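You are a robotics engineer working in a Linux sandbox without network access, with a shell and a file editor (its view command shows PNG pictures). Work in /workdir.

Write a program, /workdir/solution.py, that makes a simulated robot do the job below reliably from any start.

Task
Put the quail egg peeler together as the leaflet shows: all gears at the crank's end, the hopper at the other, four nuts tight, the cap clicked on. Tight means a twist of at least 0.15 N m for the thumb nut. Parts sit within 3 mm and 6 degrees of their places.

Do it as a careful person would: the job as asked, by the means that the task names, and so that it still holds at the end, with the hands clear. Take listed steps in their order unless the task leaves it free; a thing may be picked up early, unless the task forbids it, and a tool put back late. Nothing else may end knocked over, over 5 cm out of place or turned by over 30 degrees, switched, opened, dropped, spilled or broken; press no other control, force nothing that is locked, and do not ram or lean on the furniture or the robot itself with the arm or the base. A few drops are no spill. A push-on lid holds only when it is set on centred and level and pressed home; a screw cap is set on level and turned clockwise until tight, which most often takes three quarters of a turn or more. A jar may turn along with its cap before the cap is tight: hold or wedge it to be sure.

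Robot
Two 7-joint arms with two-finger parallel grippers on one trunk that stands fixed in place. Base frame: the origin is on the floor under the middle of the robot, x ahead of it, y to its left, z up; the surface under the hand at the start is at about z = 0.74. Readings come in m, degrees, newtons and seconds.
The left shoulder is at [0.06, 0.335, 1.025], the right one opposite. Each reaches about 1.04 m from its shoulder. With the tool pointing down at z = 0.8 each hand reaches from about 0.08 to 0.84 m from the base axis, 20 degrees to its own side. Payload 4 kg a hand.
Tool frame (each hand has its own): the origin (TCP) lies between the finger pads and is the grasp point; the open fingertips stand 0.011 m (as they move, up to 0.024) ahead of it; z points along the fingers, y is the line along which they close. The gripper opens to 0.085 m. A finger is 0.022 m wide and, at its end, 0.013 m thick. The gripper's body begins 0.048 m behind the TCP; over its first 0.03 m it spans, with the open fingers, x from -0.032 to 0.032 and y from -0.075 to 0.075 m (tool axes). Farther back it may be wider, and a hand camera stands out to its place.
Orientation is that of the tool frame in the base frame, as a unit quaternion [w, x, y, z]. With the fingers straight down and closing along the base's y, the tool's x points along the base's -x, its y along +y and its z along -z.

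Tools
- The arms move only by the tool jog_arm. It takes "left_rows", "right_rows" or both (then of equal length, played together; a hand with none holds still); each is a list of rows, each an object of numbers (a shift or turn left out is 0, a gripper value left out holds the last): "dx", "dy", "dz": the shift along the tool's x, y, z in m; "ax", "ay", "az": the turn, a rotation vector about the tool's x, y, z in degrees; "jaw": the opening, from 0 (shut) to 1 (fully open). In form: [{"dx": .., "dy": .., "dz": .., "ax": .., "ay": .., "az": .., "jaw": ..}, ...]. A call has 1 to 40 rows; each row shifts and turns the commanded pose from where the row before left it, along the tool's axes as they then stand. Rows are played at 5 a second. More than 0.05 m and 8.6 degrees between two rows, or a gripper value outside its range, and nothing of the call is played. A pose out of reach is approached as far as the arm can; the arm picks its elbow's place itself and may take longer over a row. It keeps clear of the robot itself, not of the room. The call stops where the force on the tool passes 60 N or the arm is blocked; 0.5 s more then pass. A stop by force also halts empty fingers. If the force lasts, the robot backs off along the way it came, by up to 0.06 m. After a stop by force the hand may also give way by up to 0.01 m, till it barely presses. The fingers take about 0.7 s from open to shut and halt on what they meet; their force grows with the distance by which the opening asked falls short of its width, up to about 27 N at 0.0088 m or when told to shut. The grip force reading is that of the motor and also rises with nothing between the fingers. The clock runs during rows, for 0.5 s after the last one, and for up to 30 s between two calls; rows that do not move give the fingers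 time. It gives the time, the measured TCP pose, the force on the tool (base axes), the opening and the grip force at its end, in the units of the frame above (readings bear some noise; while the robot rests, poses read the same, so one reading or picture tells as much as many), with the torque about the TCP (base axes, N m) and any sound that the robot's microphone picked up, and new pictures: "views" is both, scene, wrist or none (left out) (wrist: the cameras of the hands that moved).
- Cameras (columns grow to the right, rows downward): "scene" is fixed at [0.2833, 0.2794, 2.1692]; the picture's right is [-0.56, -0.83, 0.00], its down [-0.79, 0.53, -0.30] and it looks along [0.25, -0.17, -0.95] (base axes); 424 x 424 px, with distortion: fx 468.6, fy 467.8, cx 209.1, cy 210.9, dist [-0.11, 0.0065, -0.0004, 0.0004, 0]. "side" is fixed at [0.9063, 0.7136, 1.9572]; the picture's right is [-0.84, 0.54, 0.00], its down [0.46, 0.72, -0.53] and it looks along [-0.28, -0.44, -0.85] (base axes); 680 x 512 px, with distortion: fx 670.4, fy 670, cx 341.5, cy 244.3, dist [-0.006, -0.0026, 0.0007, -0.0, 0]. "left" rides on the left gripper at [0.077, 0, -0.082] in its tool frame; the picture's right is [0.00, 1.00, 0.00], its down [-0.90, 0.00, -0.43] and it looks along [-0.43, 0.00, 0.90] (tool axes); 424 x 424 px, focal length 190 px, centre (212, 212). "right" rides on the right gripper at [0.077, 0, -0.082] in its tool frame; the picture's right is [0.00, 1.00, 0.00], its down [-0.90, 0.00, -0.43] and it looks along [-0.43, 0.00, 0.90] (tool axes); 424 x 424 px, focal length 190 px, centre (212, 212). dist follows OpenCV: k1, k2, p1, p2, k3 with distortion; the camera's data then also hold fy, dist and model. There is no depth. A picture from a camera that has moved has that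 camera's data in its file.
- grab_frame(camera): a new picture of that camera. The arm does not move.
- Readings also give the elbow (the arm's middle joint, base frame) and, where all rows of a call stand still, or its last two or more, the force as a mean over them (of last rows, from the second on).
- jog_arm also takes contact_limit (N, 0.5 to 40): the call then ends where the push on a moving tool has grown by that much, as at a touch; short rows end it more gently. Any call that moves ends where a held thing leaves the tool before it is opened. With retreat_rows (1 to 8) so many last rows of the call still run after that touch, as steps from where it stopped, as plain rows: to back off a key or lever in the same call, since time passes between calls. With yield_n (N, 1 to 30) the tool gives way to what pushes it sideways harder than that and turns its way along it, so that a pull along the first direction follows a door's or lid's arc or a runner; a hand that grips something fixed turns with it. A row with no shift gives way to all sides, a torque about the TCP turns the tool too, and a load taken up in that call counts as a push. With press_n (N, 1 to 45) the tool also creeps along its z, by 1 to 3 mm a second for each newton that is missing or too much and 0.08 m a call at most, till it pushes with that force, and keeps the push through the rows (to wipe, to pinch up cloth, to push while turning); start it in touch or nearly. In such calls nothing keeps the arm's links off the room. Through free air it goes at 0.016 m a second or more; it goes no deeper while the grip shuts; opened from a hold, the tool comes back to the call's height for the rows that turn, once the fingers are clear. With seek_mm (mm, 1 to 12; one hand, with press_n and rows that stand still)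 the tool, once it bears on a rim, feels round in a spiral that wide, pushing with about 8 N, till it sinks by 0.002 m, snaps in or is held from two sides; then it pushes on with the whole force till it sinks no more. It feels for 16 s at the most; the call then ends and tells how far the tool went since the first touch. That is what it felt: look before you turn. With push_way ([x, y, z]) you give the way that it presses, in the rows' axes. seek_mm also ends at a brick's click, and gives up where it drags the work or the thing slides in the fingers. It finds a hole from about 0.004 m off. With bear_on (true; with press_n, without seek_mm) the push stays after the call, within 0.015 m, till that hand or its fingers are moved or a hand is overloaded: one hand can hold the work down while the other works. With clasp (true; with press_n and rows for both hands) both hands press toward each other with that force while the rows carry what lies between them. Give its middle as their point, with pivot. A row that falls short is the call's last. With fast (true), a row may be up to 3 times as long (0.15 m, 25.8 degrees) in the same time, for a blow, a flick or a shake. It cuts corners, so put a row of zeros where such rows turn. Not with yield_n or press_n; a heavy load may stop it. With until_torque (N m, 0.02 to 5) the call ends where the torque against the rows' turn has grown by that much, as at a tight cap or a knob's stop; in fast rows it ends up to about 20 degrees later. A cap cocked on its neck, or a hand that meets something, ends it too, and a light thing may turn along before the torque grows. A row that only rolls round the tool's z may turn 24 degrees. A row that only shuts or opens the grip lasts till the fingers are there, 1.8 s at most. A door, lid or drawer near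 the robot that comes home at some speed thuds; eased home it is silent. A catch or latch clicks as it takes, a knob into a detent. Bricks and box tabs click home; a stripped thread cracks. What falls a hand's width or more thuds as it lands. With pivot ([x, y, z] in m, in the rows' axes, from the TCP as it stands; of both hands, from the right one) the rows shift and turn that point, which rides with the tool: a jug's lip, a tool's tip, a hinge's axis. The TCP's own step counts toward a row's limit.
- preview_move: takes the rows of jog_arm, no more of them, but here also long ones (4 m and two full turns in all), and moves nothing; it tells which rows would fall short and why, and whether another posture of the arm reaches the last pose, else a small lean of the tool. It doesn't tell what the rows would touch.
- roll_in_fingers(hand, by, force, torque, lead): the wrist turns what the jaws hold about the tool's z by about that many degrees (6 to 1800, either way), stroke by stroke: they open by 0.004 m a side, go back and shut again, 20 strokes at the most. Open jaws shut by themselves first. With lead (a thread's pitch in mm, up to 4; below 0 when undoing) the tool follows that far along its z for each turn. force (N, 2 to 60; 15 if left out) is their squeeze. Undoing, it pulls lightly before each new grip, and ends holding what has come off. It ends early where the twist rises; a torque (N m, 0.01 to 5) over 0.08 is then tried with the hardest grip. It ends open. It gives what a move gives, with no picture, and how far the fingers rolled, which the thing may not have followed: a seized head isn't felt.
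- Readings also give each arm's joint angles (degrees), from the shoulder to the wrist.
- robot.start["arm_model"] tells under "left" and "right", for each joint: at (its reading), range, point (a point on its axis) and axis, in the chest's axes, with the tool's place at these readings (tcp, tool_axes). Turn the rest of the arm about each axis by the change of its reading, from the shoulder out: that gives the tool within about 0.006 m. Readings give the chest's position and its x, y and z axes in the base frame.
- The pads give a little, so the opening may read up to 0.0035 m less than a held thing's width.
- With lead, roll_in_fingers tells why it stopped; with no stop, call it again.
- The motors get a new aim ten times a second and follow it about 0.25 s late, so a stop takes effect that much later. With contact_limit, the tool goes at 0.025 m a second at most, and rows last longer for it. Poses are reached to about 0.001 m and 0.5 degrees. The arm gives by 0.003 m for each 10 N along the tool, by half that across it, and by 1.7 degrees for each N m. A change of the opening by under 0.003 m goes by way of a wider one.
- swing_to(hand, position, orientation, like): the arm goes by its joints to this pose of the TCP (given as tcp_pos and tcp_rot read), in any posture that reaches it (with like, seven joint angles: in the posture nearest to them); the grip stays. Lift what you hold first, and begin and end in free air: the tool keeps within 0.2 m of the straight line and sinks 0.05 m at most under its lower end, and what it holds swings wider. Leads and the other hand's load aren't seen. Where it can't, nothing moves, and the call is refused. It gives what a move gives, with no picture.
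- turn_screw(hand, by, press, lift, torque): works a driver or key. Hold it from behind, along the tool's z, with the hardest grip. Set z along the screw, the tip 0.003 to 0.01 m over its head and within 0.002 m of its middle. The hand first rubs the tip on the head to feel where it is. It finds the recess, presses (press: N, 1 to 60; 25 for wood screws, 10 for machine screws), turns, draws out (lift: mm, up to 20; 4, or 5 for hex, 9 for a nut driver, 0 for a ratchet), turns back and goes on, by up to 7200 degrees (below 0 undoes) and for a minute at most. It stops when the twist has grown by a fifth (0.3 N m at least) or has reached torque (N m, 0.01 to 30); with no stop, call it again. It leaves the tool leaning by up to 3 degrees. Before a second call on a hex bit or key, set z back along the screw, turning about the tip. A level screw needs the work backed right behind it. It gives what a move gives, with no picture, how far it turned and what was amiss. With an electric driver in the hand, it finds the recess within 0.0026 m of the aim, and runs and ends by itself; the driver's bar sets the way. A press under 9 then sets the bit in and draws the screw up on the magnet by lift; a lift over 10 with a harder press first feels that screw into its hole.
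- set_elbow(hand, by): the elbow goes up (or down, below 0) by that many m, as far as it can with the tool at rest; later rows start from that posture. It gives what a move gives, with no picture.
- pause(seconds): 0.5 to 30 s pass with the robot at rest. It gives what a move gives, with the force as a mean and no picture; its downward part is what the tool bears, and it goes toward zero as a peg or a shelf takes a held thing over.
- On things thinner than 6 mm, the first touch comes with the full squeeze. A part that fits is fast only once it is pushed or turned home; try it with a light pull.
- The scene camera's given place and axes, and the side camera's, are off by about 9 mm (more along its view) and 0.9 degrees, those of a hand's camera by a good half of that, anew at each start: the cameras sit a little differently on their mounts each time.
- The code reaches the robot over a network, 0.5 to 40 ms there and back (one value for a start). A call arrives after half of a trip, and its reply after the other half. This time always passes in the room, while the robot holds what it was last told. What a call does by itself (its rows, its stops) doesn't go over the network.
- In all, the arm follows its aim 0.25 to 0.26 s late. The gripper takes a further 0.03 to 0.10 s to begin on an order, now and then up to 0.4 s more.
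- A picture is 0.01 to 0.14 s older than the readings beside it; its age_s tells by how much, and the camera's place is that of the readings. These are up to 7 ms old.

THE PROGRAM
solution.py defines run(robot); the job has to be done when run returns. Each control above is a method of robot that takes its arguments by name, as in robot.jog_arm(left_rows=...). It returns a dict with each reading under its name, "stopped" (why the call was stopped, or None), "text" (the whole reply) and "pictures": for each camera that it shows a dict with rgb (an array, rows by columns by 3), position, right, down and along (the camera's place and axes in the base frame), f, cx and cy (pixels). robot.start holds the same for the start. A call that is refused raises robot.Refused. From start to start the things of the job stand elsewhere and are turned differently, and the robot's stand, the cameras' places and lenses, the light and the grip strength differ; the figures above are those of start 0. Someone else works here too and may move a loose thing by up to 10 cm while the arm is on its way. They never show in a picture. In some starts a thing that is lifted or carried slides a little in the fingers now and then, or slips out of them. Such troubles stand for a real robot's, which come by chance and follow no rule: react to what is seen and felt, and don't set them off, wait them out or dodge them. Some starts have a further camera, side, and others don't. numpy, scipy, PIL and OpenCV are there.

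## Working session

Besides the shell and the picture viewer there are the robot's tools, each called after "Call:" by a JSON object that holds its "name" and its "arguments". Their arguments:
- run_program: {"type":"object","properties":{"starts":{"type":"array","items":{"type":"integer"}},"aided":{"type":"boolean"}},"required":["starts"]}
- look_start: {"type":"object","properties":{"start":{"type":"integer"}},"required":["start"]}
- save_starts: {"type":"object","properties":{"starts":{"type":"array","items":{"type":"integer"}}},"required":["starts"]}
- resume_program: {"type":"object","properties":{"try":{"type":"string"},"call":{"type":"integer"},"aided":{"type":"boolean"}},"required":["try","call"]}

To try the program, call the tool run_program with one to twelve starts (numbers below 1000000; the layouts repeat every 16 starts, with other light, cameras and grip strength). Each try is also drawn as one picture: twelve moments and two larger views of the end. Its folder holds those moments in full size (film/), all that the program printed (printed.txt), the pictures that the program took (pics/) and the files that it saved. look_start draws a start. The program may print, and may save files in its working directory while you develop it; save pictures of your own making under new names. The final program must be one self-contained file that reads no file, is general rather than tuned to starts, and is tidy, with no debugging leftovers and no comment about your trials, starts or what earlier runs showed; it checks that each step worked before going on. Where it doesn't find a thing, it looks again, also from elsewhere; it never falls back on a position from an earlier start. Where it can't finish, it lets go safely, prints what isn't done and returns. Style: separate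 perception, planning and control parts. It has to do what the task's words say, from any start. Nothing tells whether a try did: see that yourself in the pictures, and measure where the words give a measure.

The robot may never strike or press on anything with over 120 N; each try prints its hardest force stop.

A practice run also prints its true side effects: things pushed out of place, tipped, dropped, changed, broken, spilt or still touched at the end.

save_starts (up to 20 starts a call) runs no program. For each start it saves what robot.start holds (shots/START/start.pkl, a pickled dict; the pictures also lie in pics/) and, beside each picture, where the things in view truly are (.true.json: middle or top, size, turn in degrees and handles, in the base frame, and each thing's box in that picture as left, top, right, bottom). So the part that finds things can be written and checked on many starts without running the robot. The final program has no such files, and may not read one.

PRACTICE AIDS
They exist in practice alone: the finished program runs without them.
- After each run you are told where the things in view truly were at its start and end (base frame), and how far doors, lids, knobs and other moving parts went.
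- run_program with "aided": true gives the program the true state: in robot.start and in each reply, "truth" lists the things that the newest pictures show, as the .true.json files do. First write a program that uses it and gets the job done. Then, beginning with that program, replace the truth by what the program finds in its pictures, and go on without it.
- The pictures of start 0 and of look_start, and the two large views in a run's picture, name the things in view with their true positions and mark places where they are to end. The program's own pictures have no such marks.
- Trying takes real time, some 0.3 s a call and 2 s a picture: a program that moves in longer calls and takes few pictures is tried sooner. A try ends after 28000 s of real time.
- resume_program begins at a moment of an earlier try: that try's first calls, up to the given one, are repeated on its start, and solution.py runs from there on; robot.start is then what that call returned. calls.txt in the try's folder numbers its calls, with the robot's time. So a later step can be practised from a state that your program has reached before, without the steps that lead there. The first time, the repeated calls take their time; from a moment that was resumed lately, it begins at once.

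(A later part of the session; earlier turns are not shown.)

```bash
cd /workdir && cat src/e_reach.py src/f_planner.py
```

```text
# =============================================================================
# Planning
# =============================================================================

class Reach:
    """What one arm can do, judged for a posture with its elbow up."""

    LONGEST, MOST_BEND, LEAST_BEND, MOST_ROLL = 0.731, 112.0, 15.0, 163.0

    def __init__(self, model, chest):
        points = chest(np.array(model['point']))
        self.shoulder = points[1]
        self.upper, self.fore = (np.linalg.norm(points[b] - points[a]) for a, b in ((1, 3), (3, 5)))
        self.hand = np.linalg.norm(chest(np.array(model['tcp'])) - points[5])

    def _wrist(self, pos, way):
        """The arm's stretch, the wrist's bend and the axis of that bend, for tool places and ways."""
        span = pos - way * self.hand - self.shoulder
        stretch = np.linalg.norm(span, axis=-1)
        line = unit(span)
        cos = np.clip((stretch ** 2 + self.fore ** 2 - self.upper ** 2) / (2 * stretch * self.fore), -1, 1)[..., None]
        forearm = line * cos - unit(Z - line * line[..., 2:]) * np.sqrt(1 - cos ** 2)
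        bend = np.degrees(np.arccos(np.clip((forearm * way).sum(-1), -1, 1)))
        return stretch, bend, unit(np.cross(forearm, way))

    def posture(self, pos, rot):
        """Stretch, bend and the roll of the last joint, which grows as the tool turns about its z."""
        stretch, bend, axis = self._wrist(pos, rot[..., 2])
        return stretch, bend, np.degrees(np.arctan2(-(axis * rot[..., 0]).sum(-1), -(axis * rot[..., 1]).sum(-1)))

    def pose(self, pos, way, roll):
        way = unit(way)
        across = turn(way, roll) @ -self._wrist(pos, way)[2]
        return Pose(pos, np.c_[np.cross(across, way), across, way])

    def strain(self, pos, rot):
        """A cost that rises toward the arm's limits, and is endless beyond them."""
        stretch, bend, roll = self.posture(pos, rot)
        cost = (np.maximum(stretch - 0.68, 0) / 0.025) ** 2 + (np.maximum(np.abs(roll) - 125, 0) / 20) ** 2
        cost += (np.maximum(bend - 100, 0) / 8) ** 2 + (np.maximum(35 - bend, 0) / 10) ** 2
        able = (stretch < self.LONGEST) & (bend < self.MOST_BEND) & (bend > self.LEAST_BEND)
        return np.where(able & (np.abs(roll) < self.MOST_ROLL) & (stretch > 0.29), cost, np.inf)

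    def leaned(self, pose, about=None, longest=0.722):
        """The pose, leaned about a point by as little as brings it within reach."""
        about = pose.pos if about is None else about
        for _ in range(90):
            stretch, bend, _ = self._wrist(pose.pos, pose.rot[:, 2])
            if stretch < longest and bend < self.MOST_BEND:
                break
            pose = pose.turned(turn(np.cross(pose.rot[:, 2], about - self.shoulder), 0.5), about)
        return pose

    def sweep(self, start, roll, goal):
        """Poses along a straight way on which the last joint goes from its roll to the goal's."""
        first, last = (float(self.posture(p.pos, p.rot)[2]) for p in (start, goal))
        first = roll + wrap(first - roll)
        count = math.ceil(max(start.gap(goal)[0] / 0.044, abs(last - first) / 7.5, start.gap(goal)[1] / 7.5, 1))
        return [self.leaned(self.pose(start.pos + (goal.pos - start.pos) * t,
                                      start.rot[:, 2] * (1 - t) + goal.rot[:, 2] * t, first + (last - first) * t))
                for t in np.arange(1, count) / count] + [goal]


# approach and held are the tool's poses in the part's frame before and after the fingers shut.
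Grip = namedtuple('Grip', 'approach held width cost')
Plan = namedtuple('Plan', 'cost hand grip goal')
# A part's place in the housing, and how far above it the part is lined up.
Step = namedtuple('Step', 'kind seat hover')

TILTS, ALL_ROUND = (0, -10, 10, -20, 20, -32, 32), range(0, 360, 15)
GRIP_PLAY, RELEASE_PLAY = 0.014, 0.008
NUT_START, NUT_SEAT, NUT_GRIP, NUT_LEAD = 90.0, 84.0, 27.0, 1.0
STUDS = [(STUD_X * sx, STUD_Y * sy) for sx in (1, -1) for sy in (1, -1)]

# The shafts go a little toward the post, so that their gears clear the bar.
STEPS = ([Step('basket', at(0, 0, FLOOR), 0.048)]
         + [Step('plate', at(STUD_X * way, 0, FLOOR, 90), 0.048) for way in (1, -1)]
         + [Step('roller', at(1.3, 27 * way, 58), 0.03) for way in (1, -1)]
         + [Step('worm', at(1.3, 0, 66), 0.024)]
         + [Step('bar', at(STUD_X * way, 0, 76, 90), 0.03) for way in (1, -1)]
         + [Step('nut', at(x, y, NUT_START), 0.016) for x, y in STUDS]
         + [Step('hood', at(0, 0, RIM), 0.045), Step('hopper', at(RING_X, 0, 100.5), 0.024),
            Step('gear', at(POST_X, 0, POST_FOOT), 0.08), Step('crank', at(POST_X, 0, 108), 0.032),
            Step('cap', at(POST_X, 0, 122), 0.018)])


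def grips_at(point, width, depth, closings=(0, 180), cost=0.0, tilts=TILTS, skews=(0,)):
    """Grips from above on a point of a part, with the fingertips depth below it; all in mm.
    They may tilt about the line along which they close, or be skewed across it."""
    point, grips = np.array(point) * MM, []
    for closing, tilt, skew in itertools.product(closings, tilts, skews):
        rot = turn(Z, closing) @ DOWN @ turn(Y, tilt)
        ahead = (depth - 11 * abs(rot[2, 0])) / -rot[2, 2] * MM
        held = Pose(point + rot[:, 2] * (ahead - finger_tip(width * MM)), rot)
        grips.append(Grip(held.turned(turn(rot[:, 0], skew), point), held, width * MM,
                          cost + (tilt / 15) ** 2 + (skew / 3) ** 2))
    return grips


GRIPS = {
    'housing': [g for x in (-50, -25, 0, 25, 50) for way in SIGNS for g in grips_at((x, 56.5 * way, 42), 9, 14)]
    + [g for y in (-25, 0, 25) for g in grips_at((-108, y, 40), 4, 14, (90, 270), 1)],
    'basket': grips_at((0, 0, 22), 10, 14),
    'plate': [g for x in (0, -27, 27) for g in grips_at((x, 0, 52), 12, 14, cost=abs(x) / 50,
                                                         skews=(0, -3, 3, -6, 6, -9, 9, -12, 12))],
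    'roller': grips_at((4, 0, 0), 20, 7.5),
    'worm': grips_at((4, 0, 0), 21.5, 5, tilts=(0, -10, 10)),
    'bar': [g for x in (-28, 28, -38, 38) for g in grips_at((x, 0, 4), 18, 5, cost=abs(x) / 20, tilts=TILTS[:5])],
    'nut': grips_at((0, 0, 9), 23.2, 6, ALL_ROUND) + grips_at((0, 0, 11), 23.2, 4.5, ALL_ROUND, 2, TILTS[:5])
    + grips_at((0, 0, 12), 23.2, 2.5, ALL_ROUND, 5, TILTS[:1]),
    'hood': [g for c in ALL_ROUND for g in grips_at((RING_X, 0, 62), 46, 7.5, (c,), 3 * (turn(Z, c)[0, 0]) ** 2)],
    'hopper': grips_at((0, 0, 41.5), 58, 8, ALL_ROUND),
    'gear': grips_at((0, 0, 41), 20, 10, ALL_ROUND),
    'crank': [g for c in (0, -20, 20) for g in grips_at((0, 0, 9), 21.3, 6, (c, c + 180), abs(c) / 15)],
    'cap': grips_at((0, 0, 9), 18, 6, ALL_ROUND) + grips_at((0, 0, 12), 18, 2.5, ALL_ROUND, 5, TILTS[:1]),
}


def variants(kind, pose):
    """The poses that are the same to a part as a given one."""
    yaws = ALL_ROUND if ROUND.get(kind) is Z else (0, 180) if kind in TWO_WAY else (0,)
    return [pose @ at(yaw=yaw) for yaw in yaws]


def clearance(shape, pose, bodies, limit=0.012):
    """The narrowest gap between a shape and some bodies, up to a limit."""
    gap = limit
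    for body in bodies:
        other, there = body.shape, body.place().inv() @ pose
        if np.linalg.norm(there(shape.middle) - other.middle) < shape.radius + other.radius + limit:
            gap = min(gap, other.distance(there(shape.cloud), limit), shape.distance(there.inv()(other.cloud), limit))
    return gap


def lowest(shape, pose):
    return pose(shape.points)[:, 2].min()


def crowding(width, tool, bodies):
    """A cost for how near the gripper comes to the table and to some bodies."""
    shape = gripper_shape(round(width / MM), camera=True)
    gap = min(clearance(shape, tool, bodies, 0.005), lowest(shape, tool) - TABLE) / MM
    return ((5 - gap) / 2.5) ** 2 if gap > 0.7 else math.inf


class Planner:
    """Chooses hands, grips, ways and spots."""

    def __init__(self, scene, reach):
        self.scene, self.reach = scene, reach

    def _strain(self, hand, pos, rot, hover):
        """The cost of tool poses that are come to from a height above them."""
        strain = self.reach[hand].strain
        return (strain(pos, rot) + strain(pos + Z * hover, rot)) / 2 + (1 + rot[..., 2, 2]) * 12

    def _around(self, part):
        """What the fingers must clear at a goal. At the worm's they come to rest on the rollers."""
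        rollers = self.scene.fitted('roller') if part.kind == 'worm' else []
        return self.scene.standing(part, *rollers)

    def transfer(self, part, goals, hover, tools, hands, grips=None):
        """The best hand and grip to take a part to one of some goals, or None.
        hands gives a cost for each hand that may be used."""
        grips, place = grips or GRIPS[part.kind], part.place()
        (pick_pos, pick_rot), (held_pos, held_rot) = (
            (np.array([p.pos for p in poses]), np.array([p.rot for p in poses]))
            for poses in ([place @ g.approach for g in grips], [g.held for g in grips]))
        costs = []
        for hand, extra in hands.items():
            first = extra + np.array([g.cost for g in grips]) + self._strain(hand, pick_pos, pick_rot, 0.008)
            rolls_there = self.reach[hand].posture(pick_pos, pick_rot)[2]
            first += np.abs(rolls_there - self.reach[hand].posture(tools[hand].pos, tools[hand].rot)[2]) / 100
            for goal in goals:
                pos, rot = goal(held_pos), goal.rot @ held_rot
                costs.append(first + self._strain(hand, pos, rot, hover)
                             + np.abs(self.reach[hand].posture(pos, rot)[2] - rolls_there) / 200)
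        costs = np.reshape(costs, (len(hands), len(goals), len(grips)))
        at_pick = functools.lru_cache(None)(
            lambda k: crowding(grips[k].width + GRIP_PLAY, place @ grips[k].approach, self.scene.standing()))
        best, budget = Plan(math.inf, None, None, None), 200
        for h, j, k in zip(*np.unravel_index(np.argsort(costs, axis=None), costs.shape)):
            if costs[h, j, k] >= best.cost or (budget <= 0 and best.hand):
                break
            cost = costs[h, j, k] + at_pick(k)
            if cost < best.cost:
                budget -= 1
                cost += crowding(grips[k].width + RELEASE_PLAY, goals[j] @ grips[k].held, self._around(part))
                if cost < best.cost:
                    best = Plan(cost, list(hands)[h], grips[k], goals[j])
        return best if best.hand else None

    def delivery(self, part, width, goals, hover, tool):
        """The best of some goals for a part as it lies in the hand, or None."""
        hand, best = part.parent, (math.inf, None)
        posture = self.reach[hand].posture
        for goal in goals:
            there = goal @ part.pose.inv()
            cost = self._strain(hand, there.pos, there.rot, hover)
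            cost += abs(posture(there.pos, there.rot)[2] - posture(tool.pos, tool.rot)[2]) / 60
            if cost < best[0]:
                cost += crowding(width + RELEASE_PLAY, there, self._around(part))
                best = min(best, (cost, goal), key=lambda option: option[0])
        return best[1]

    def route(self, hand, start, roll, goal, width, load=None):
        """A way to a goal, in legs: up, across at a safe height, and down."""
        reach, bodies = self.reach[hand], self.scene.standing()
        shapes = [(gripper_shape(round(width / MM), camera=True), Pose())] + ([(load.shape, load.pose)] if load else [])
        floor = TABLE + (0.09 if np.linalg.norm((goal.pos - start.pos)[:2]) > 0.05 else 0.02)
        for height in np.arange(0.8, 1.1, 0.012):
            first, last = (reach.leaned(p.shifted(Z * (height - p.pos[2]))) if p.pos[2] < height else p
                           for p in (start, goal))
            across = reach.sweep(first, roll, last)
            checks = [a.toward(b, share) for a, b in zip([first] + across, across) for share in (0, 0.5)] + [last]
            if all(lowest(s, p @ offset) > floor and clearance(s, p @ offset, bodies) >= 0.012
                   for p in checks for s, offset in shapes):
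                break
        return [[first]] * (first is not start) + [across] + [[goal]] * (last is not goal)

    def spots(self, part, near):
        """Free and level places where a part can be put down upright, those near a point first."""
        scene, shape = self.scene, part.shape
        bench, others = scene.bench(), [b for b in scene.standing(part) if b.kind != 'board']
        outlines = [(b, outline_of((b.shape, b.pose))) for b in scene.boards]
        grid = np.mgrid[0.3:0.8:0.03, -0.45:0.55:0.03].reshape(2, -1).T
        for spot in grid[np.argsort(np.linalg.norm(grid - near[:2], axis=1))]:
            for yaw in (0,) if ROUND.get(part.kind) is Z else (90, 0):
                pose = Pose((*spot, 0), turn(Z, yaw)) @ resting(part.kind, -Z, TABLE)
                points = pose(shape.cloud)
                gaps = [(b, beyond(outline, points)) for b, outline in outlines]
                on_board = any(b is not scene.rack and gap.max() < -0.008 for b, gap in gaps)
                if beyond(bench, points).max() < -0.008 and (on_board or all(gap.min() > 0.022 for _, gap in gaps)):
                    pose = pose.shifted(Z * BOARD * on_board)
                    if clearance(shape, pose, others, 0.035) >= 0.035:
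                        yield pose

    def relay(self, part, goals, hover, tools, hands):
        """Goals at which to put a part down so that it can then be taken to one of the given ones."""
        place = part.place(tools)
        stand_in = Body(part.kind, place)
        for spot in itertools.islice(self.spots(part, (place.pos + goals[0].pos) / 2), 0, 40, 2):
            stops = [spot @ at(yaw=yaw) for yaw in (ALL_ROUND if ROUND.get(part.kind) is Z else (0, 180))]
            stops = [s for s in stops if np.linalg.norm(s(part.shape.middle) - spot(part.shape.middle)) < 0.012]
            stand_in.pose = spot
            if self.transfer(stand_in, goals, hover, tools, dict.fromkeys(self.reach, 0)) is None:
                continue
            if isinstance(part.parent, str):
                able = self.delivery(part, GRIPS[part.kind][0].width, stops, 0.02, tools[part.parent])
            else:
                able = self.transfer(part, stops, 0.02, tools, hands)
            if able:
                return stops
        return None

    def burden(self, housing):
        """How hard the rest of the job is to reach with the housing at a pose."""
        def stretches(point):
            return np.array([r.posture(point, DOWN)[0] for r in self.reach.values()])

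        cost = sum((max(stretches(housing(np.array([x, y, NUT_START + NUT_GRIP]) * MM)).min() - 0.675, 0) / 0.015) ** 2
                   for x, y in STUDS)
        for step in STEPS:
            grip = GRIPS[step.kind][0].held.pos
            ends = [housing(step.seat(grip) + Z * step.hover)] + [b.pose(grip) for b in self.scene.loose(step.kind)[:1]]
            cost += sum((np.maximum(stretches(end) - 0.69, 0) / 0.03) ** 2 for end in ends).min()
        return cost

    def housing_spot(self):
        """Where to slide the housing to bring its places within reach, or None if it may stay."""
        housing, scene = self.scene.housing, self.scene
        shifts = [np.array([x, y, 0]) for x in np.arange(-0.2, 0.06, 0.012) for y in np.arange(-0.12, 0.121, 0.012)]
        costs = [self.burden(housing.pose.shifted(s)) + np.linalg.norm(s) / 0.06 + 1.5 for s in shifts]
        bench, best = scene.bench(), (self.burden(housing.pose), None)
        limits = [(b, min(0.012, clearance(housing.shape, housing.pose, [b]) - 0.001)) for b in scene.bodies(housing)]
        for k in np.argsort(costs):
            goal = housing.pose.shifted(shifts[k])
            if costs[k] >= best[0]:
                break
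            if beyond(bench, goal(housing.shape.points)).max() > 0:
                continue
            way = [housing.pose.toward(goal, t) for t in np.linspace(1, 0, 10)[:-1]]
            if all(clearance(housing.shape, p, [b]) >= limit for p in way for b, limit in limits):
                cost = costs[k] + ((0.04 - clearance(housing.shape, goal, scene.loose(), 0.04)) / 0.012) ** 2
                best = min(best, (cost, goal), key=lambda option: option[0])
        return best[1]

    def pull(self, goal, tools, hands):
        """A plan to slide the housing, held near the line along which its middle goes."""
        housing = self.scene.housing
        way = unit(housing.pose.rot.T @ (goal.pos - housing.pose.pos))
        grips = [g._replace(cost=g.cost + (np.cross(g.held.pos - X * 0.008, way)[2] / 0.015) ** 2)
                 for g in GRIPS['housing']]
        return self.transfer(housing, [goal], 0, tools, hands, grips)
```

```bash
cd /workdir && cat src/g_control.py dev/lib.py dev/t15.py dev/x7.py
```

```text
# =============================================================================
# Control
# =============================================================================

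HANDS = ('left', 'right')
OPEN = 0.085
STILL = {'dx': 0.0}


def steps(start, poses, length=0.048, degrees=8.4):
    """The rows that lead through some poses."""
    rows = []
    for goal in poses:
        distance, turned = start.gap(goal)
        count, before = max(1, math.ceil(distance / length), math.ceil(turned / degrees)), start
        for k in range(1, count + 1):
            pose = start.toward(goal, k / count)
            change = before.inv() @ pose
            rows.append(dict(zip(('dx', 'dy', 'dz', 'ax', 'ay', 'az'), map(float, [*change.pos, *rotvec(change.rot)]))))
            before = pose
        start = goal
    return rows


def jaw(width):
    return {'jaw': float(np.clip(width / OPEN, 0, 1))}


def rolls(degrees, step=24.0):
    count = max(1, math.ceil(abs(degrees) / step))
    return [{'az': float(degrees) / count}] * count


class Rig:
    """The robot with its latest readings."""

    def __init__(self, robot):
        self.robot, self.state = robot, robot.start
        chest = Pose(self.state['chest position'], np.transpose(self.state['chest axes']))
        self.reach = {hand: Reach(self.state['arm_model'][hand], chest) for hand in HANDS}
        self.mounts = {hand: Pose() for hand in HANDS}
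        self.heard = ''

    def tool(self, hand):
        return Pose(self.state[hand + '_tcp_pos'],
                    Rotation.from_quat(np.roll(self.state[hand + '_tcp_rot'], -1)).as_matrix())

    def tools(self):
        return {hand: self.tool(hand) for hand in HANDS}

    def width(self, hand):
        return max(self.state[hand + '_width'], 0.0)

    def force(self, hand):
        return np.array(self.state[hand + '_ft_force'])

    def roll(self, hand):
        return self.state[hand + '_joint angles'][6] * (1 if hand == 'left' else -1)

    def look(self, hand):
        picture = self.robot.grab_frame(camera=hand)['pictures'][hand]
        return View(picture, hand, self.tools(), {h: self.width(h) for h in HANDS}, self.mounts)

    def play(self, rows, **options):
        """Plays rows, given for each hand that moves. Returns why they stopped, if they did."""
        count = max(len(r) for r in rows.values())
        for first in range(0, count, 40):
            parts = {hand + '_rows': (r + [STILL] * (count - len(r)))[first:first + 40] for hand, r in rows.items()}
            self.state = self.robot.jog_arm(**parts, **options)
            self.heard += str(self.state.get('heard', ''))
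            if self.state['stopped']:
                return self.state['stopped']
        return None

    def move(self, hand, poses, width=None, length=0.048, settle=1, **options):
        rows = steps(self.tool(hand), poses, length)
        if width is not None:
            rows[0].update(jaw(width))
        return self.play({hand: rows + [STILL] * settle}, **options)

    def grip(self, hand, width):
        return self.play({hand: [jaw(width)]})
import glob, pickle, sys, os, time
from PIL import Image, ImageDraw
for f in sorted(glob.glob('/workdir/src/[a-z]_*.py')):
    exec(compile(open(f).read(), f, 'exec'), globals())
def quat(q): return Rotation.from_quat([q[1], q[2], q[3], q[0]]).as_matrix()
CAM_IN_TOOL = Pose([0.077, 0, -0.082], Rotation.from_matrix(np.array([[0, 1, 0], [-0.9025, 0, -0.4306], [-0.4306, 0, 0.9025]]).T).as_matrix())
def oldview(name, mounts):
    run, n = name.split('/'); p = pickle.load(open(glob.glob(f'/workdir/runs/{run}_*/{n}.pkl')[0], 'rb'))
    k = int(n.split('_')[1]); hand = 'left' if (k < 32 if run == '004' else k < 14) else 'right'
    r = p['reply']
    if hand + '_tcp_pos' in r:
        tools = {hand: Pose(r[hand + '_tcp_pos'], quat(r[hand + '_tcp_rot']))}; w = {hand: max(r[hand + '_width'], 0)}
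    else:
        u, _, vt = np.linalg.svd(np.c_[p['right'], p['down'], p['along']])
        tools = {hand: Pose(p['position'], u @ vt) @ CAM_IN_TOOL.inv()}; w = {hand: .085}
    v = View(p, hand, tools, w, mounts); v.name = name; v.rgb = p['rgb']; return v
def draw(view, bodies, others=(), s=4, crop=True, pad=15, edges=True):
    rgb = getattr(view, 'rgb', None)
    if rgb is None: rgb = view.image.clip(0, 255).astype(np.uint8)
    pts = []
    for b in bodies:
        t = Trace(view, b, list(bodies) + list(others))
        if not len(t): continue
        t.search(2); m, w, _ = t.errors(1.0)
        pts += [(p, n, mm, ww, r) for p, n, mm, ww, r in zip(t.pixels, t.normals, m, w, t.rim)]
    x0 = y0 = 0; x1 = y1 = 424
    if crop is True and pts:
        P = np.array([p[0] for p in pts]); x0, y0 = np.maximum(P.min(0) - pad, 0).astype(int); x1, y1 = np.minimum(P.max(0) + pad, 424).astype(int)
    elif isinstance(crop, tuple): x0, y0, x1, y1 = crop
    if s > 20: s = s / max(x1 - x0, y1 - y0)
    im = Image.fromarray(rgb[y0:y1, x0:x1]).resize((int((x1 - x0) * s), int((y1 - y0) * s)), Image.BICUBIC); d = ImageDraw.Draw(im)
    for p, n, m, w, r in pts if edges else []:
        q = (p - [x0, y0] + .5) * s; t = np.array([n[1], -n[0]]) * max(2, s * .6)
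        d.line([tuple(q - t), tuple(q + t)], fill=((255, 0, 255) if r else (0, 90, 255)) if w > .15 else (255, 0, 0))
    d.text((3, 3), getattr(view, 'name', ''), fill=(255, 255, 0))
    return im
def sheet(ims, cols, out='/workdir/v/a.png'):
    rows = [ims[i:i + cols] for i in range(0, len(ims), cols)]
    W = Image.new('RGB', (max(sum(i.width + 3 for i in r) for r in rows), sum(max(i.height for i in r) + 3 for r in rows))); y = 0
    for r in rows:
        x = 0
        for m in r: W.paste(m, (x, y)); x += m.width + 3
        y += max(i.height for i in r) + 3
    W.save(out)
def show(p): return f"{np.round(p.pos*1000,2).tolist()} yaw {heading(p.rot[:,0]):.2f} tilt {np.round(rotvec(align(Z,p.rot[:,2]))[:2],2).tolist()}"
def faces(views, body, others=()):
    """per solid and face: how far the pictures say that it lies farther out (mm)"""
    keys = {}; rows = []
    sh = body.shape
    for v in views:
        t = Trace(v, body, others)
        if not len(t): continue
        t.search(2.5); m, w, local = t.errors(1.0)
        rate = np.c_[t.normals, -(t.normals * local[:, :2]).sum(1) / local[:, 2]] * v.focal / local[:, 2:]
        g = rate @ v.camera.rot.T @ body.place(v.tools).rot * MM
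        for i in range(len(t)):
            k = t.solid[i]; C = sh.corners[k]; lo, hi = C.min(0), C.max(0); mid = (lo + hi) / 2; p = t.points[i]; e = []
            if len(C) == 24:
                a = sh.hulls[k][-2, :3]; ai = int(np.abs(a).argmax()); d = p - mid; d[ai] = 0
                e.append(((k, 'r', round(np.linalg.norm(d) / MM / 2) * 2 if np.linalg.norm(d) < .75 * (hi - lo)[ai - 1] / 2 else 'out'), g[i] @ unit(d)))
                if abs(t.tangents[i] @ a) < .5: s = p[ai] > mid[ai]; e.append(((k, 'xyz'[ai], round((hi if s else lo)[ai] / MM, 1)), g[i, ai]))
            else:
                for ai in range(3):
                    if abs(t.tangents[i, ai]) < .1: s = p[ai] > mid[ai]; e.append(((k, 'xyz'[ai], round((hi if s else lo)[ai] / MM, 1)), g[i, ai]))
            rows.append((e, m[i], w[i]))
            for kk, _ in e: keys.setdefault(kk, len(keys))
    A = np.zeros((len(rows), len(keys)))
    for i, (e, m, w) in enumerate(rows):
        for kk, c in e: A[i, keys[kk]] = c
    b = np.array([r[1] for r in rows]); w = np.array([r[2] for r in rows])
    N = A.T @ (A * w[:, None]) + np.eye(len(keys)) * .1; x = np.linalg.solve(N, A.T @ (w * b)); sd = np.sqrt(np.diag(np.linalg.inv(N)))
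    out = {}
    for kk, j in keys.items():
        if sd[j] < .5: out.setdefault(kk[0], []).append(f"{kk[1]}{kk[2]}:{x[j]:+.2f}")
    for k in sorted(out): print('  ', k, ' '.join(sorted(out[k])))
def names(run, pat): return [f"{run}/{os.path.basename(f)[:-4]}" for f in sorted(glob.glob(f'/workdir/runs/{run}_*/{pat}.pkl'))]
import json
KIND = {'peeler housing': 'housing', 'shell basket': 'basket', 'bearing plate': 'plate', 'clamp bar': 'bar', 'rubber roller': 'roller', 'feed worm': 'worm', 'peeler hood': 'hood', 'egg hopper': 'hopper', 'crown gear': 'gear', 'crank': 'crank', 'thumb nut': 'nut'}
def truth(k):
    seen = []
    for f in sorted(glob.glob(f'/workdir/shots/{k % 16}/pics/*.true.json')):
        t = json.load(open(f)); t = t if isinstance(t, list) else t['things']
        for e in t:
            if e['name'] in KIND and not any(e['name'] == o['name'] and np.allclose(e['centre'], o['centre'], atol=2e-3) for o in seen): seen.append(e)
    out = []
    for e in seen:
        kind = KIND[e['name']]; R = turn(Z, [v for kk, v in e.items() if 'turn' in kk or 'yaw' in kk][0])
        out.append(Body(kind, Pose(np.array(e['centre']) - R @ SHAPES[kind].middle, R)))
    return out
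def loadview(f, mounts):
    p = pickle.load(open(f, 'rb'))
    v = View(p, p['hand'], {h: Pose(*t) for h, t in p['tools'].items()}, p['widths'], mounts); v.rgb = p['rgb']; v.name = '/'.join(f.split('/')[-2:])[:-4]; return v
def loadviews(run, pat, mounts): return [loadview(f, mounts) for f in sorted(glob.glob(f'/workdir/runs/{run}/{pat}.pkl'))]
exec(open('/workdir/dev/lib.py').read())
class R: pass
for k in map(int, sys.argv[1:]):
    r = R(); r.start = pickle.load(open(f'/workdir/shots/{k}/start.pkl', 'rb')); rig = Rig(r); sc = Scene(); T = truth(k)
    sc.housing = [b for b in T if b.kind == 'housing'][0]; sc.parts = [b for b in T if b.kind != 'housing']
    bar = min(sc.loose('bar'), key=lambda b: b.pose.pos[0]); hood = sc.loose('hood')[0]
    f = f'/workdir/dev/found_{k}.pkl'
    if os.path.exists(f):
        M = pickle.load(open('/workdir/dev/mounts13.pkl', 'rb')); V = loadviews(f'013_start{k}', 'survey*', {h: Pose(*m) for h, m in M[k].items()})
        sc.boards = find_boards(V); [fit(V, [b], [(5, 5, .01, .01, .01, 2)], T) for b in sc.boards]
        F = pickle.load(open(f, 'rb')); sc.parts += [Body(kk, Pose(p, q)) for kk, p, q in F if kk == 'cap']
        sc.parts.append(Body('nut', Pose(min((p for kk, p, q in F if kk == 'nut'), key=lambda p: p[1]))))
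    else:
        sc.boards = [Body('board', Pose([*bar.pose([0, .092, 0])[:2], TABLE], bar.pose.rot @ turn(Z, 90))), Body('board', Pose([hood.pose.pos[0] - .1, hood.pose.pos[1] - .043, TABLE]))]
        sc.parts += [Body('cap', at(*(hood.pose.pos * 1000 + [-190, -140, 0]))), Body('nut', at(*(bar.pose.pos * 1000 + [-50, -100, -8])))]
    sc.rack = sc.boards[0]
    P = Planner(sc, rig.reach); hands = dict(left=0, right=0); tools = rig.tools(); t0 = time.time()
    g = P.housing_spot(); s = f'{k}: burden {P.burden(sc.housing.pose):.1f}'
    if g:
        p = P.pull(g, tools, hands); s += f' -> {P.burden(g):.1f} by {((g.pos - sc.housing.pose.pos)[:2] * 1000).round()} {p and (p.hand, round(p.cost, 1), (p.grip.held.pos * 1000).round().tolist())}'; sc.housing.pose = g
    s += f' {time.time() - t0:.0f}s;'
    for st in STEPS:
        t0 = time.time(); goals = variants(st.kind, sc.housing.pose @ st.seat)
        plans = [(P.transfer(b, goals, st.hover, tools, hands), b) for b in sc.loose(st.kind)]
        ok = [x for x in plans if x[0]]
        if ok:
            p, b = min(ok, key=lambda x: x[0].cost); s += f' {st.kind}:{p.hand[0]}{p.cost:.0f}/{angle(p.grip.held.rot[:,2], -Z):.0f}' + (f'/sk{p.grip.held.gap(p.grip.approach)[1]:.0f}' if p.grip.held.gap(p.grip.approach)[1] > 1 else '')
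        else:
            b = plans[0][1]; s += f' {st.kind}:NONE relay={bool(P.relay(b, goals, st.hover, tools, hands))}'
        if time.time() - t0 > 2: s += f'({time.time() - t0:.0f}s)'
        b.parent, b.pose = sc.housing, st.seat
    print(s, flush=True)

import pickle, time
DOWN = np.diag([-1., 1., -1.])
CAMERA = Pose([0.077, 0, -0.082], Rotation.from_matrix(np.array([[0, 1, 0], [-0.9025, 0, -0.4306], [-0.4306, 0, 0.9025]]).T).as_matrix())
def run(robot):
    t00 = time.time(); print('wall', time.strftime('%H:%M:%S'))
    rig = Rig(robot); n = [0]
    def snap(h, name):
        pic = dict(robot.grab_frame(camera=h)['pictures'][h]); n[0] += 1
        pickle.dump(dict(pic, hand=h, tools={k: (t.pos, t.rot) for k, t in rig.tools().items()}, widths={k: rig.width(k) for k in HANDS}), open(f'{name}_{n[0]:03d}.pkl', 'wb'))
    def go(goals):
        s = rig.play({h: steps(rig.tool(h), rig.reach[h].sweep(rig.tool(h), rig.roll(h), g)) + [STILL] * 2 for h, g in goals.items()})
        for h, g in goals.items():
            d, a = rig.tool(h).gap(g)
            print(h, round(rig.state['time_s'], 1), round(d * 1000, 1), round(a, 1), np.round(rig.reach[h].posture(g.pos, g.rot), 3), round(rig.roll(h)), rig.state[h + '_joint angles'][5], s or '')
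    def cam(h, x, y): 
        R = turn(Z, 90 if h == 'left' else -90) @ DOWN
        return Pose(np.array([x, y, 1.085]) - R @ CAMERA.pos, R)
    T = [t for t in robot.start['truth'] if 'housing' in t['name']][0]
    c = np.array([*T['centre'][:2], .78])
    go({'left': cam('left', .58, .33), 'right': cam('right', .55, .02)}); snap('left', 'survey'); snap('right', 'survey')
    go({'left': cam('left', .55, -.02), 'right': cam('right', .58, -.27)}); snap('left', 'survey'); snap('right', 'survey')
    for h, o in (('left', 'right'), ('right', 'left')):
        r = rig.reach[h]; first = True
        for roll, pitch in ((-125, 22), (-45, -15), (45, -15), (125, 22))[::1 if rig.roll(h) < 0 else -1]:
            p = r.pose(c + Z * .2, -Z, roll); p = Pose(p.pos, p.rot @ turn(Y, -pitch))
            for i in range(6):
                ray = p.rot @ CAMERA.rot @ unit([0, -.3, 1]); p = r.leaned(Pose(c - ray * .25 - p.rot @ CAMERA.pos, p.rot))
            g = {h: p}
            if first: g[o] = rig.reach[o].pose(np.array([.3, .55 if o == 'left' else -.55, 1.02]), -Z, 60 if o == 'left' else -60)
            if first and h == 'right': go({o: g.pop(o)})
            go(g); snap(h, 'cal'); first = False
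    print('wall', time.strftime('%H:%M:%S'), round(time.time() - t00))
```

```bash
cd /workdir && cat dev/xbase.py dev/x6.py dev/t11.py dev/mk.sh; ls runs runs/013_start1; cat runs/013_start1/calls.txt | head -30
```

```text
import pickle, time
DOWN = np.diag([-1., 1., -1.])
def down(yaw=0., pitch=0.): return turn(Z, yaw) @ turn(Y, -pitch) @ DOWN
def quat(q): return Rotation.from_quat([q[1], q[2], q[3], q[0]]).as_matrix()
def show(p): return f"{np.round(p.pos*1000,2).tolist()} yaw {heading(p.rot[:,0]):.2f} tilt {np.round(rotvec(align(Z,p.rot[:,2]))[:2],2).tolist()}"
CAM_IN_TOOL = Pose([0.077, 0, -0.082], Rotation.from_matrix(np.array([[0, 1, 0], [-0.9025, 0, -0.4306], [-0.4306, 0, 0.9025]]).T).as_matrix())
MOUNTS = {'left': Pose(np.array([-0.77,-0.98,-2.84])*MM,Rotation.from_rotvec([0.078,0.207,0.031],degrees=True).as_matrix()),
 'right': Pose(np.array([1.44,1.25,3.54])*MM,Rotation.from_rotvec([0.362,0.649,0.256],degrees=True).as_matrix())}
STILL = dict(dx=0.)
def lean(h, p, reach=.725):
    sh = np.array([.06, .335 if h == 'left' else -.335, 1.025])
    for i in range(60):
        if np.linalg.norm(p([0, 0, -.3095]) - sh) < reach: break
        p = p.turned(turn(np.cross(p.rot[:, 2], p.pos - sh), 1))
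    return p
class XB:
    def __init__(s, robot): s.r = robot; s.last = robot.start; s.n = 0; s.calls = 0
    def tool(s, h): return Pose(s.last[h + '_tcp_pos'], quat(s.last[h + '_tcp_rot']))
    def call(s, name, say=None, **kw):
        r = getattr(s.r, name)(**kw); s.calls += 1
        if 'time_s' in r and 'left_tcp_pos' in r: s.last = r
        if r.get('stopped'): print('   STOPPED', r['stopped'][:60 if 'as was asked' in r['stopped'] else 400])
        extra = [l for l in r['text'].split('\n') if not l.startswith(('left', 'right', 'chest', 'time_s', 'truth', 'stopped in row'))]
        if extra and name != 'grab_frame': print('   TEXT', ' | '.join(extra)[:600])
        return r
    def st(s, h, tag='', ref=None):
        t = s.tool(h); t = t if ref is None else ref.inv() @ t
        t = Pose(t.pos, t.rot @ DOWN)
        print(f"[{s.calls}] {tag} t={s.last['time_s']:.1f} {h} {show(t)} F={s.last[h+'_ft_force']} T={s.last[h+'_wrist_torque']} w={s.last[h+'_width']}")
    def rows(s, a, b, step=.045, astep=8.4):
        d, ang = a.gap(b); n = max(1, math.ceil(d / step), math.ceil(ang / astep)); out = []; p = a
        for i in range(1, n + 1):
            q = a.toward(b, i / n); rel = p.inv() @ q
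            out.append(dict(zip(('dx', 'dy', 'dz', 'ax', 'ay', 'az'), map(float, [*rel.pos, *rotvec(rel.rot)])))); p = q
        return out
    def jog(s, h, rows, **kw):
        for i in range(0, len(rows), 40):
            r = s.call('jog_arm', **{h + '_rows': rows[i:i + 40]}, **kw)
            if r['stopped']: break
        return r
    def move(s, h, *poses, step=.045, jaw=None, still=2, **kw):
        a = s.tool(h); rows = []
        for b in poses: rows += s.rows(a, b, step); a = b
        if jaw is not None: rows[0]['jaw'] = float(jaw) / .085
        r = s.jog(h, rows + [STILL] * still, **kw)
        d, ang = s.tool(h).gap(b)
        if not r['stopped'] and (d > .0025 or ang > 1): print('   MISS', round(d * 1000, 1), round(ang, 1), s.last[h + '_joint angles'])
        return r
    def yaw(s, h):
        R = s.tool(h).rot; y = math.degrees(math.atan2(-R[0, 1], R[1, 1])); j7 = s.last[h + '_joint angles'][6]
        return y + 360 * round(((141 - j7 if h == 'left' else j7 - 141) - y) / 360)
    def go(s, h, goal, top=.93, **kw):
        a = s.tool(h); y0 = s.yaw(h); R = goal.rot; y1 = math.degrees(math.atan2(-R[0, 1], R[1, 1]))
        az = heading(goal.pos - [.06, .335 if h == 'left' else -.335, 0]); mid = az + (180 if h == 'left' else -180)
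        y1 = mid + wrap(y1 - mid)
        a1 = Pose([*a.pos[:2], max(a.pos[2], top)], a.rot); b1 = Pose([*goal.pos[:2], max(goal.pos[2], top)], R)
        m = Pose((a1.pos + b1.pos) / 2, turn(Z, (y1 - y0) / 2) @ a.rot)
        return s.move(h, lean(h, a1), lean(h, m), lean(h, b1), goal, **kw)
    def jaw(s, h, w, n=1): return s.jog(h, [dict(jaw=float(w) / .085)] + [STILL] * n)
    def by(s, h, d, **kw): return s.move(h, s.tool(h).shifted(np.array(d) * MM), **kw)
    def snap(s, h, name='p'):
        pic = dict(s.call('grab_frame', camera=h)['pictures'][h]); s.n += 1
        tools = {k: s.tool(k) for k in ('left', 'right')}; widths = {k: max(s.last[k + '_width'], 0) for k in tools}
        pickle.dump(dict(pic, hand=h, tools={k: (t.pos, t.rot) for k, t in tools.items()}, widths=widths), open(f'{name}_{s.n:03d}.pkl', 'wb'))
        return View(pic, h, tools, widths, MOUNTS) if h in tools else None
    def truth(s, name=''):
        for t in s.last.get('truth', []):
            if name in str(t): print('   TRUTH', t)
HOUS = {'left': at(628.21, 60.34, 740, -112.47), 'right': at(629.57, 59.47, 740, -112.55)}
def grip(x, y, z, yaw=0., pitch=0.): return Pose(np.array([x, y, z]) * MM, down(yaw, pitch))
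FLAT = (5, 5, .3, .05, .05, 4)
def look(b, h, target, dist, yaw, pitch=0., name='look', top=.93):
    R = down(yaw, pitch); cam = Pose((0, 0, 0), R) @ CAM_IN_TOOL
    b.go(h, Pose(np.array(target) - cam.rot[:, 2] * dist - cam.pos, R), top=top)
    return b.snap(h, name)
def trim(b, h, goal, n=1):
    for i in range(n):
        b.move(h, goal, still=1)
    e = goal.inv() @ b.tool(h); print('   err', (e.pos * 1000).round(2), rotvec(e.rot).round(2))
def pick(b, h, body, g, w, others=(), hover=.05, lift=.05, round_=False):
    b.go(h, lean(h, (body.pose @ g).shifted(Z * hover)), jaw=w)
    v = b.snap(h, body.kind); was = body.pose
    fit([v], [body], [FLAT[:5] + (.01 if round_ else 4,)], others)
    print(' seen', body.kind, show(body.pose), np.round(support([v], body, others), 2))
    G = body.pose @ g
    b.move(h, G.shifted(Z * .015), still=0); b.move(h, G, contact_limit=6)
    b.jaw(h, 0); b.st(h, 'shut', body.pose)
    b.move(h, b.tool(h).shifted(Z * .012), lean(h, b.tool(h).shifted(Z * lift)), step=.01, still=0)
    body.pose, body.parent = g.inv(), h
def place(b, h, body, H, target, hover, w, others=(), round_=False, force=6, over=.003, release=True, top=.95):
    b.go(h, (H.pose @ target @ body.pose.inv()).shifted(Z * hover), top=top)
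    v = b.snap(h, body.kind + '_over'); was = body.pose
    fit([v], [body], [(2, .3, 1, .2, .7, .3)], [H, *others]); fit([v], [H], [(3, 3, .3, .05, .05, 2)], [body, *others])
    print(' in hand', show(was.inv() @ body.pose), np.round(support([v], body, [H, *others]), 2), 'housing', show(H.pose), np.round(support([v], H, [body, *others]), 2))
    G = H.pose @ target @ body.pose.inv()
    assert support([v], H, [body, *others])[0] > .6
    trim(b, h, G.shifted(Z * hover), 1)
    b.move(h, G.shifted(-Z * over), contact_limit=force, step=.01, still=0); b.st(h, 'down', H.pose)
    print('  part at', show(H.pose.inv() @ b.tool(h) @ body.pose))
    if release:
        assert abs((H.pose.inv() @ b.tool(h) @ body.pose).pos[2] - target.pos[2]) < .006
        let_go(b, h, body, H, w, others)
def let_go(b, h, body, H, w, others=()):
    body.pose, body.parent = H.pose.inv() @ b.tool(h) @ body.pose, H
    b.jaw(h, w); b.move(h, b.tool(h).shifted(Z * .03), lean(h, b.tool(h).shifted(Z * .07))); v = b.snap(h, body.kind + '_after')
    fit([v], [body], [(2, 2, 2, 1, 1, 1)], [H, *others]); print('  ends at', show(body.pose), np.round(support([v], body, [H, *others]), 2))
    for t in b.last.get('truth', []):
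        if body.kind in t['name'] and np.linalg.norm(np.array(t['centre']) - H.pose.pos) < .19: print('   TRUTH', t['centre'], t['yaw'], t['tilt'], t['foot_top_z'])
def park(b, h): b.go(h, grip(420, 400 if h == 'left' else -400, 1020, 90 if h == 'left' else -90))
def stage(upto):
    HR = Body('housing', at(563.7, 42.3, 740, -111.72))
    L = [('basket', at(0, 0, 10)), ('plate', at(85, 0, 10, 90)), ('plate', at(-85, 0, 10, 90)), ('roller', at(0, 27, 58)), ('roller', at(0, -27, 58)), ('worm', at(0, 0, 66)),
         ('bar', at(85, 0, 76, 90)), ('bar', at(-85, 0, 76, 90))] + [('nut', at(x, y, 84)) for x in (85, -85) for y in (68, -68)]
    return HR, [Body(k, p, HR) for k, p in L[:upto]]
def spin(deg, step=24.):
    n = max(1, math.ceil(abs(deg) / step)); return [dict(az=deg / n)] * n
def stroke(b, h, HR, stud, z, sweep, squeeze, **kw):
    """open, go back to the start of the range, shut, turn"""
    j7 = b.last[h + '_joint angles'][6]; sgn = -1 if h == 'right' else 1
    back = -(150 - j7) if h == 'right' else -(150 + j7)
    t = b.tool(h); goal = HR.pose @ stud @ at(0, 0, z + 27); e = t.rot.T @ (goal.pos - t.pos); tilt = t.rot.T @ rotvec(align(t.rot[:, 2], -Z))
    rows = [dict(jaw=.033 / .085), dict(dx=float(e[0]), dy=float(e[1]), dz=float(e[2]), ax=float(tilt[0]), ay=float(tilt[1]))] + spin(back) + [STILL, dict(jaw=(.0232 - squeeze) / .085)] + spin(sweep)
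    t0 = time.time(); r = b.jog(h, rows, **kw); b.st(h, f'stroke {back:.0f} {time.time() - t0:.1f}s g={b.last[h + "_grip_force"]} {b.last[h + "_joint angles"]}', HR.pose)
    return r
def nutz(b, h, HR, stud, z):
    v = b.snap(h, 'nut_on'); N = Body('nut', stud @ at(0, 0, z), HR); fit([v], [N], [(.3, .3, 3, .01, .01, .01)], [HR])
    print('  nut', show(N.pose), np.round(support([v], N), 2), [(t['name'], t['foot_top_z'], t['yaw'], t['tilt']) for t in b.last['truth'] if t['centre'][2] > .818])

def curve(b, h, HR, n, step):
    out = []
    for i in range(n):
        r = b.jog(h, [dict(az=step)] + [STILL] * 2); out.append(b.last[h + '_wrist_torque'][2])
    print('   curve', out)
def run(robot):
    b = XB(robot); h = 'right'; HR, done = stage(8)
    for stud, yaw in ((at(85, 68), 80), (at(85, -68), 80)):
        b.go(h, HR.pose @ stud @ grip(0, 0, 111.3, yaw), top=.9, jaw=.033); nutz(b, h, HR, stud, 84)
        b.jog(h, [dict(jaw=0.)] + spin(330 if stud.pos[1] > 0 else 30, 10), until_torque=.1); b.st(h, 'snug', HR.pose); nutz(b, h, HR, stud, 84)
        curve(b, h, HR, 10, 3.); nutz(b, h, HR, stud, 84)
        b.jog(h, [dict(jaw=.033 / .085)]); b.by(h, (0, 0, 50))
    park(b, h)
    h = 'left'; HL = Body('housing', at(562.4, 43.1, 740, -111.62))
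    for d in done: d.parent = HL
    O = Body('hood', at(724, 377.3, 748, -90))
    pick(b, h, O, grip(-40, 0, 76, 90), .07, lift=.08); place(b, h, O, HL, at(0, 0, 48), .045, .06, done, top=.95); done.append(O)
    P = Body('hopper', at(739.2, 246.3, 748))
    pick(b, h, P, grip(0, 0, 54, 0), .08, round_=True); place(b, h, P, HL, at(-40, 0, 100.5, 120), .025, .07, done, top=.95); done.append(P)
    G = Body('gear', at(639.2, 246.3, 748))
    pick(b, h, G, grip(0, 0, 56, 0), .04, round_=True); place(b, h, G, HL, at(124, 0, 60, 180), .08, .03, done, top=.97); done.append(G)
    C = Body('crank', at(443.1, 423.3, 748, -44.8))
    pick(b, h, C, grip(0, 0, 27, 180), .04); place(b, h, C, HL, at(124, 0, 108), .032, .032, done, top=.95); done.append(C)
    K = Body('cap', at(589.2, 221.3, 748))
    pick(b, h, K, grip(0, 0, 27, 0), .035, round_=True); place(b, h, K, HL, at(124, 0, 122, 180), .018, .03, done, top=.95, release=False, over=.002)
    for i in range(7):
        b.by(h, (0, 0, -1.5)); b.st(h, 'press', HL.pose)
    b.snap(h, 'cap_on'); let_go(b, h, K, HL, .03, done)
    look(b, h, HL.pose([.09, 0, .1]), .17, 60, 40)
exec(open('/workdir/dev/lib.py').read())
M = pickle.load(open('/workdir/dev/mounts13.pkl', 'rb')); F = pickle.load(open('/workdir/dev/fits13.pkl', 'rb'))
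COUNT = dict(housing=1, basket=1, roller=2, board=2, hood=1, plate=2, worm=1, bar=2, hopper=1, gear=1, crank=1, nut=4, cap=1)
anywhere = lambda p: (p[:, 0] > .25) & (p[:, 0] < .9) & (np.abs(p[:, 1] - .05) < .6)
for k in map(int, sys.argv[1:]):
    mounts = {h: Pose(*m) for h, m in M[k].items()}; V = loadviews(f'013_start{k}', 'survey*', mounts)
    found = []; line = []; allowed = anywhere
    for kind, n in COUNT.items():
        if kind == 'board':
            P = np.array([b.pose.pos for b in found[1:]]); allowed = lambda p: np.linalg.norm(p[:, None, :2] - P[:, :2], axis=2).min(1) < .13
        t0 = time.time(); r = search(V, kind, allowed, found, count=n); s = ''
        for i, (q, b) in enumerate(r[:n + 1]):
            T = [Pose(p, R) for kk, p, R in F[k] if kk == kind]
            ok = any(alike(kind, b.pose, t, .006, 25 if kind == 'nut' else 6) for t in T)
            s += f" {'|' if i == n else ''}{q:.2f}{'' if ok or i == n else '?' + str((b.pose.pos * 1000).round().astype(int).tolist()).replace(' ', '')}"
        found += [b for q, b in r[:n]]
        if kind == 'board':
            hull = cv2.convexHull(np.float32(np.concatenate([b.pose(b.shape.points)[:, :2] for b in found[-2:]])))
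            allowed = lambda p: np.array([cv2.pointPolygonTest(hull, (float(q[0]), float(q[1])), True) > -.05 for q in p], bool)
        line.append(f'{kind}({time.time() - t0:.0f}s){s}')
    print(k, '; '.join(line), flush=True)
    pickle.dump([(b.kind, b.pose.pos, b.pose.rot) for b in found], open(f'/workdir/dev/found_{k}.pkl', 'wb'))
#!/bin/bash
cd /workdir; cat src/a_*.py src/b_*.py src/c_*.py dev/xbase.py dev/$1.py > solution.py; python -c "import solution" && echo ok
runs:
002_start13
003_start0
004_start0
005_start0
006_start0
007_start0
008_start0
009_start0
010_start0
011_start0
012_start0
013_start1
013_start10
013_start11
013_start14
013_start15
013_start2
013_start3
013_start4
013_start5
013_start6
013_start7
013_start9

runs/013_start1:
cal_005.pkl
cal_006.pkl
cal_007.pkl
cal_008.pkl
cal_009.pkl
cal_010.pkl
cal_011.pkl
cal_012.pkl
calls.txt
film
film.png
pics
printed.txt
solution.py
survey_001.pkl
survey_002.pkl
survey_003.pkl
survey_004.pkl
1 4.2 s jog_arm
2 4.3 s grab_frame
3 4.3 s grab_frame
4 6.9 s jog_arm
5 6.9 s grab_frame
6 6.9 s grab_frame
7 10.3 s jog_arm
8 10.3 s grab_frame
9 13.7 s jog_arm
10 13.7 s grab_frame
11 18.3 s jog_arm
12 18.3 s grab_frame
13 21.7 s jog_arm
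14 21.7 s grab_frame
15 27.1 s jog_arm
16 33.3 s jog_arm
17 33.3 s grab_frame
18 36.6 s jog_arm
19 36.6 s grab_frame
20 41.2 s jog_arm
21 41.2 s grab_frame
22 44.6 s jog_arm
23 44.6 s grab_frame
```

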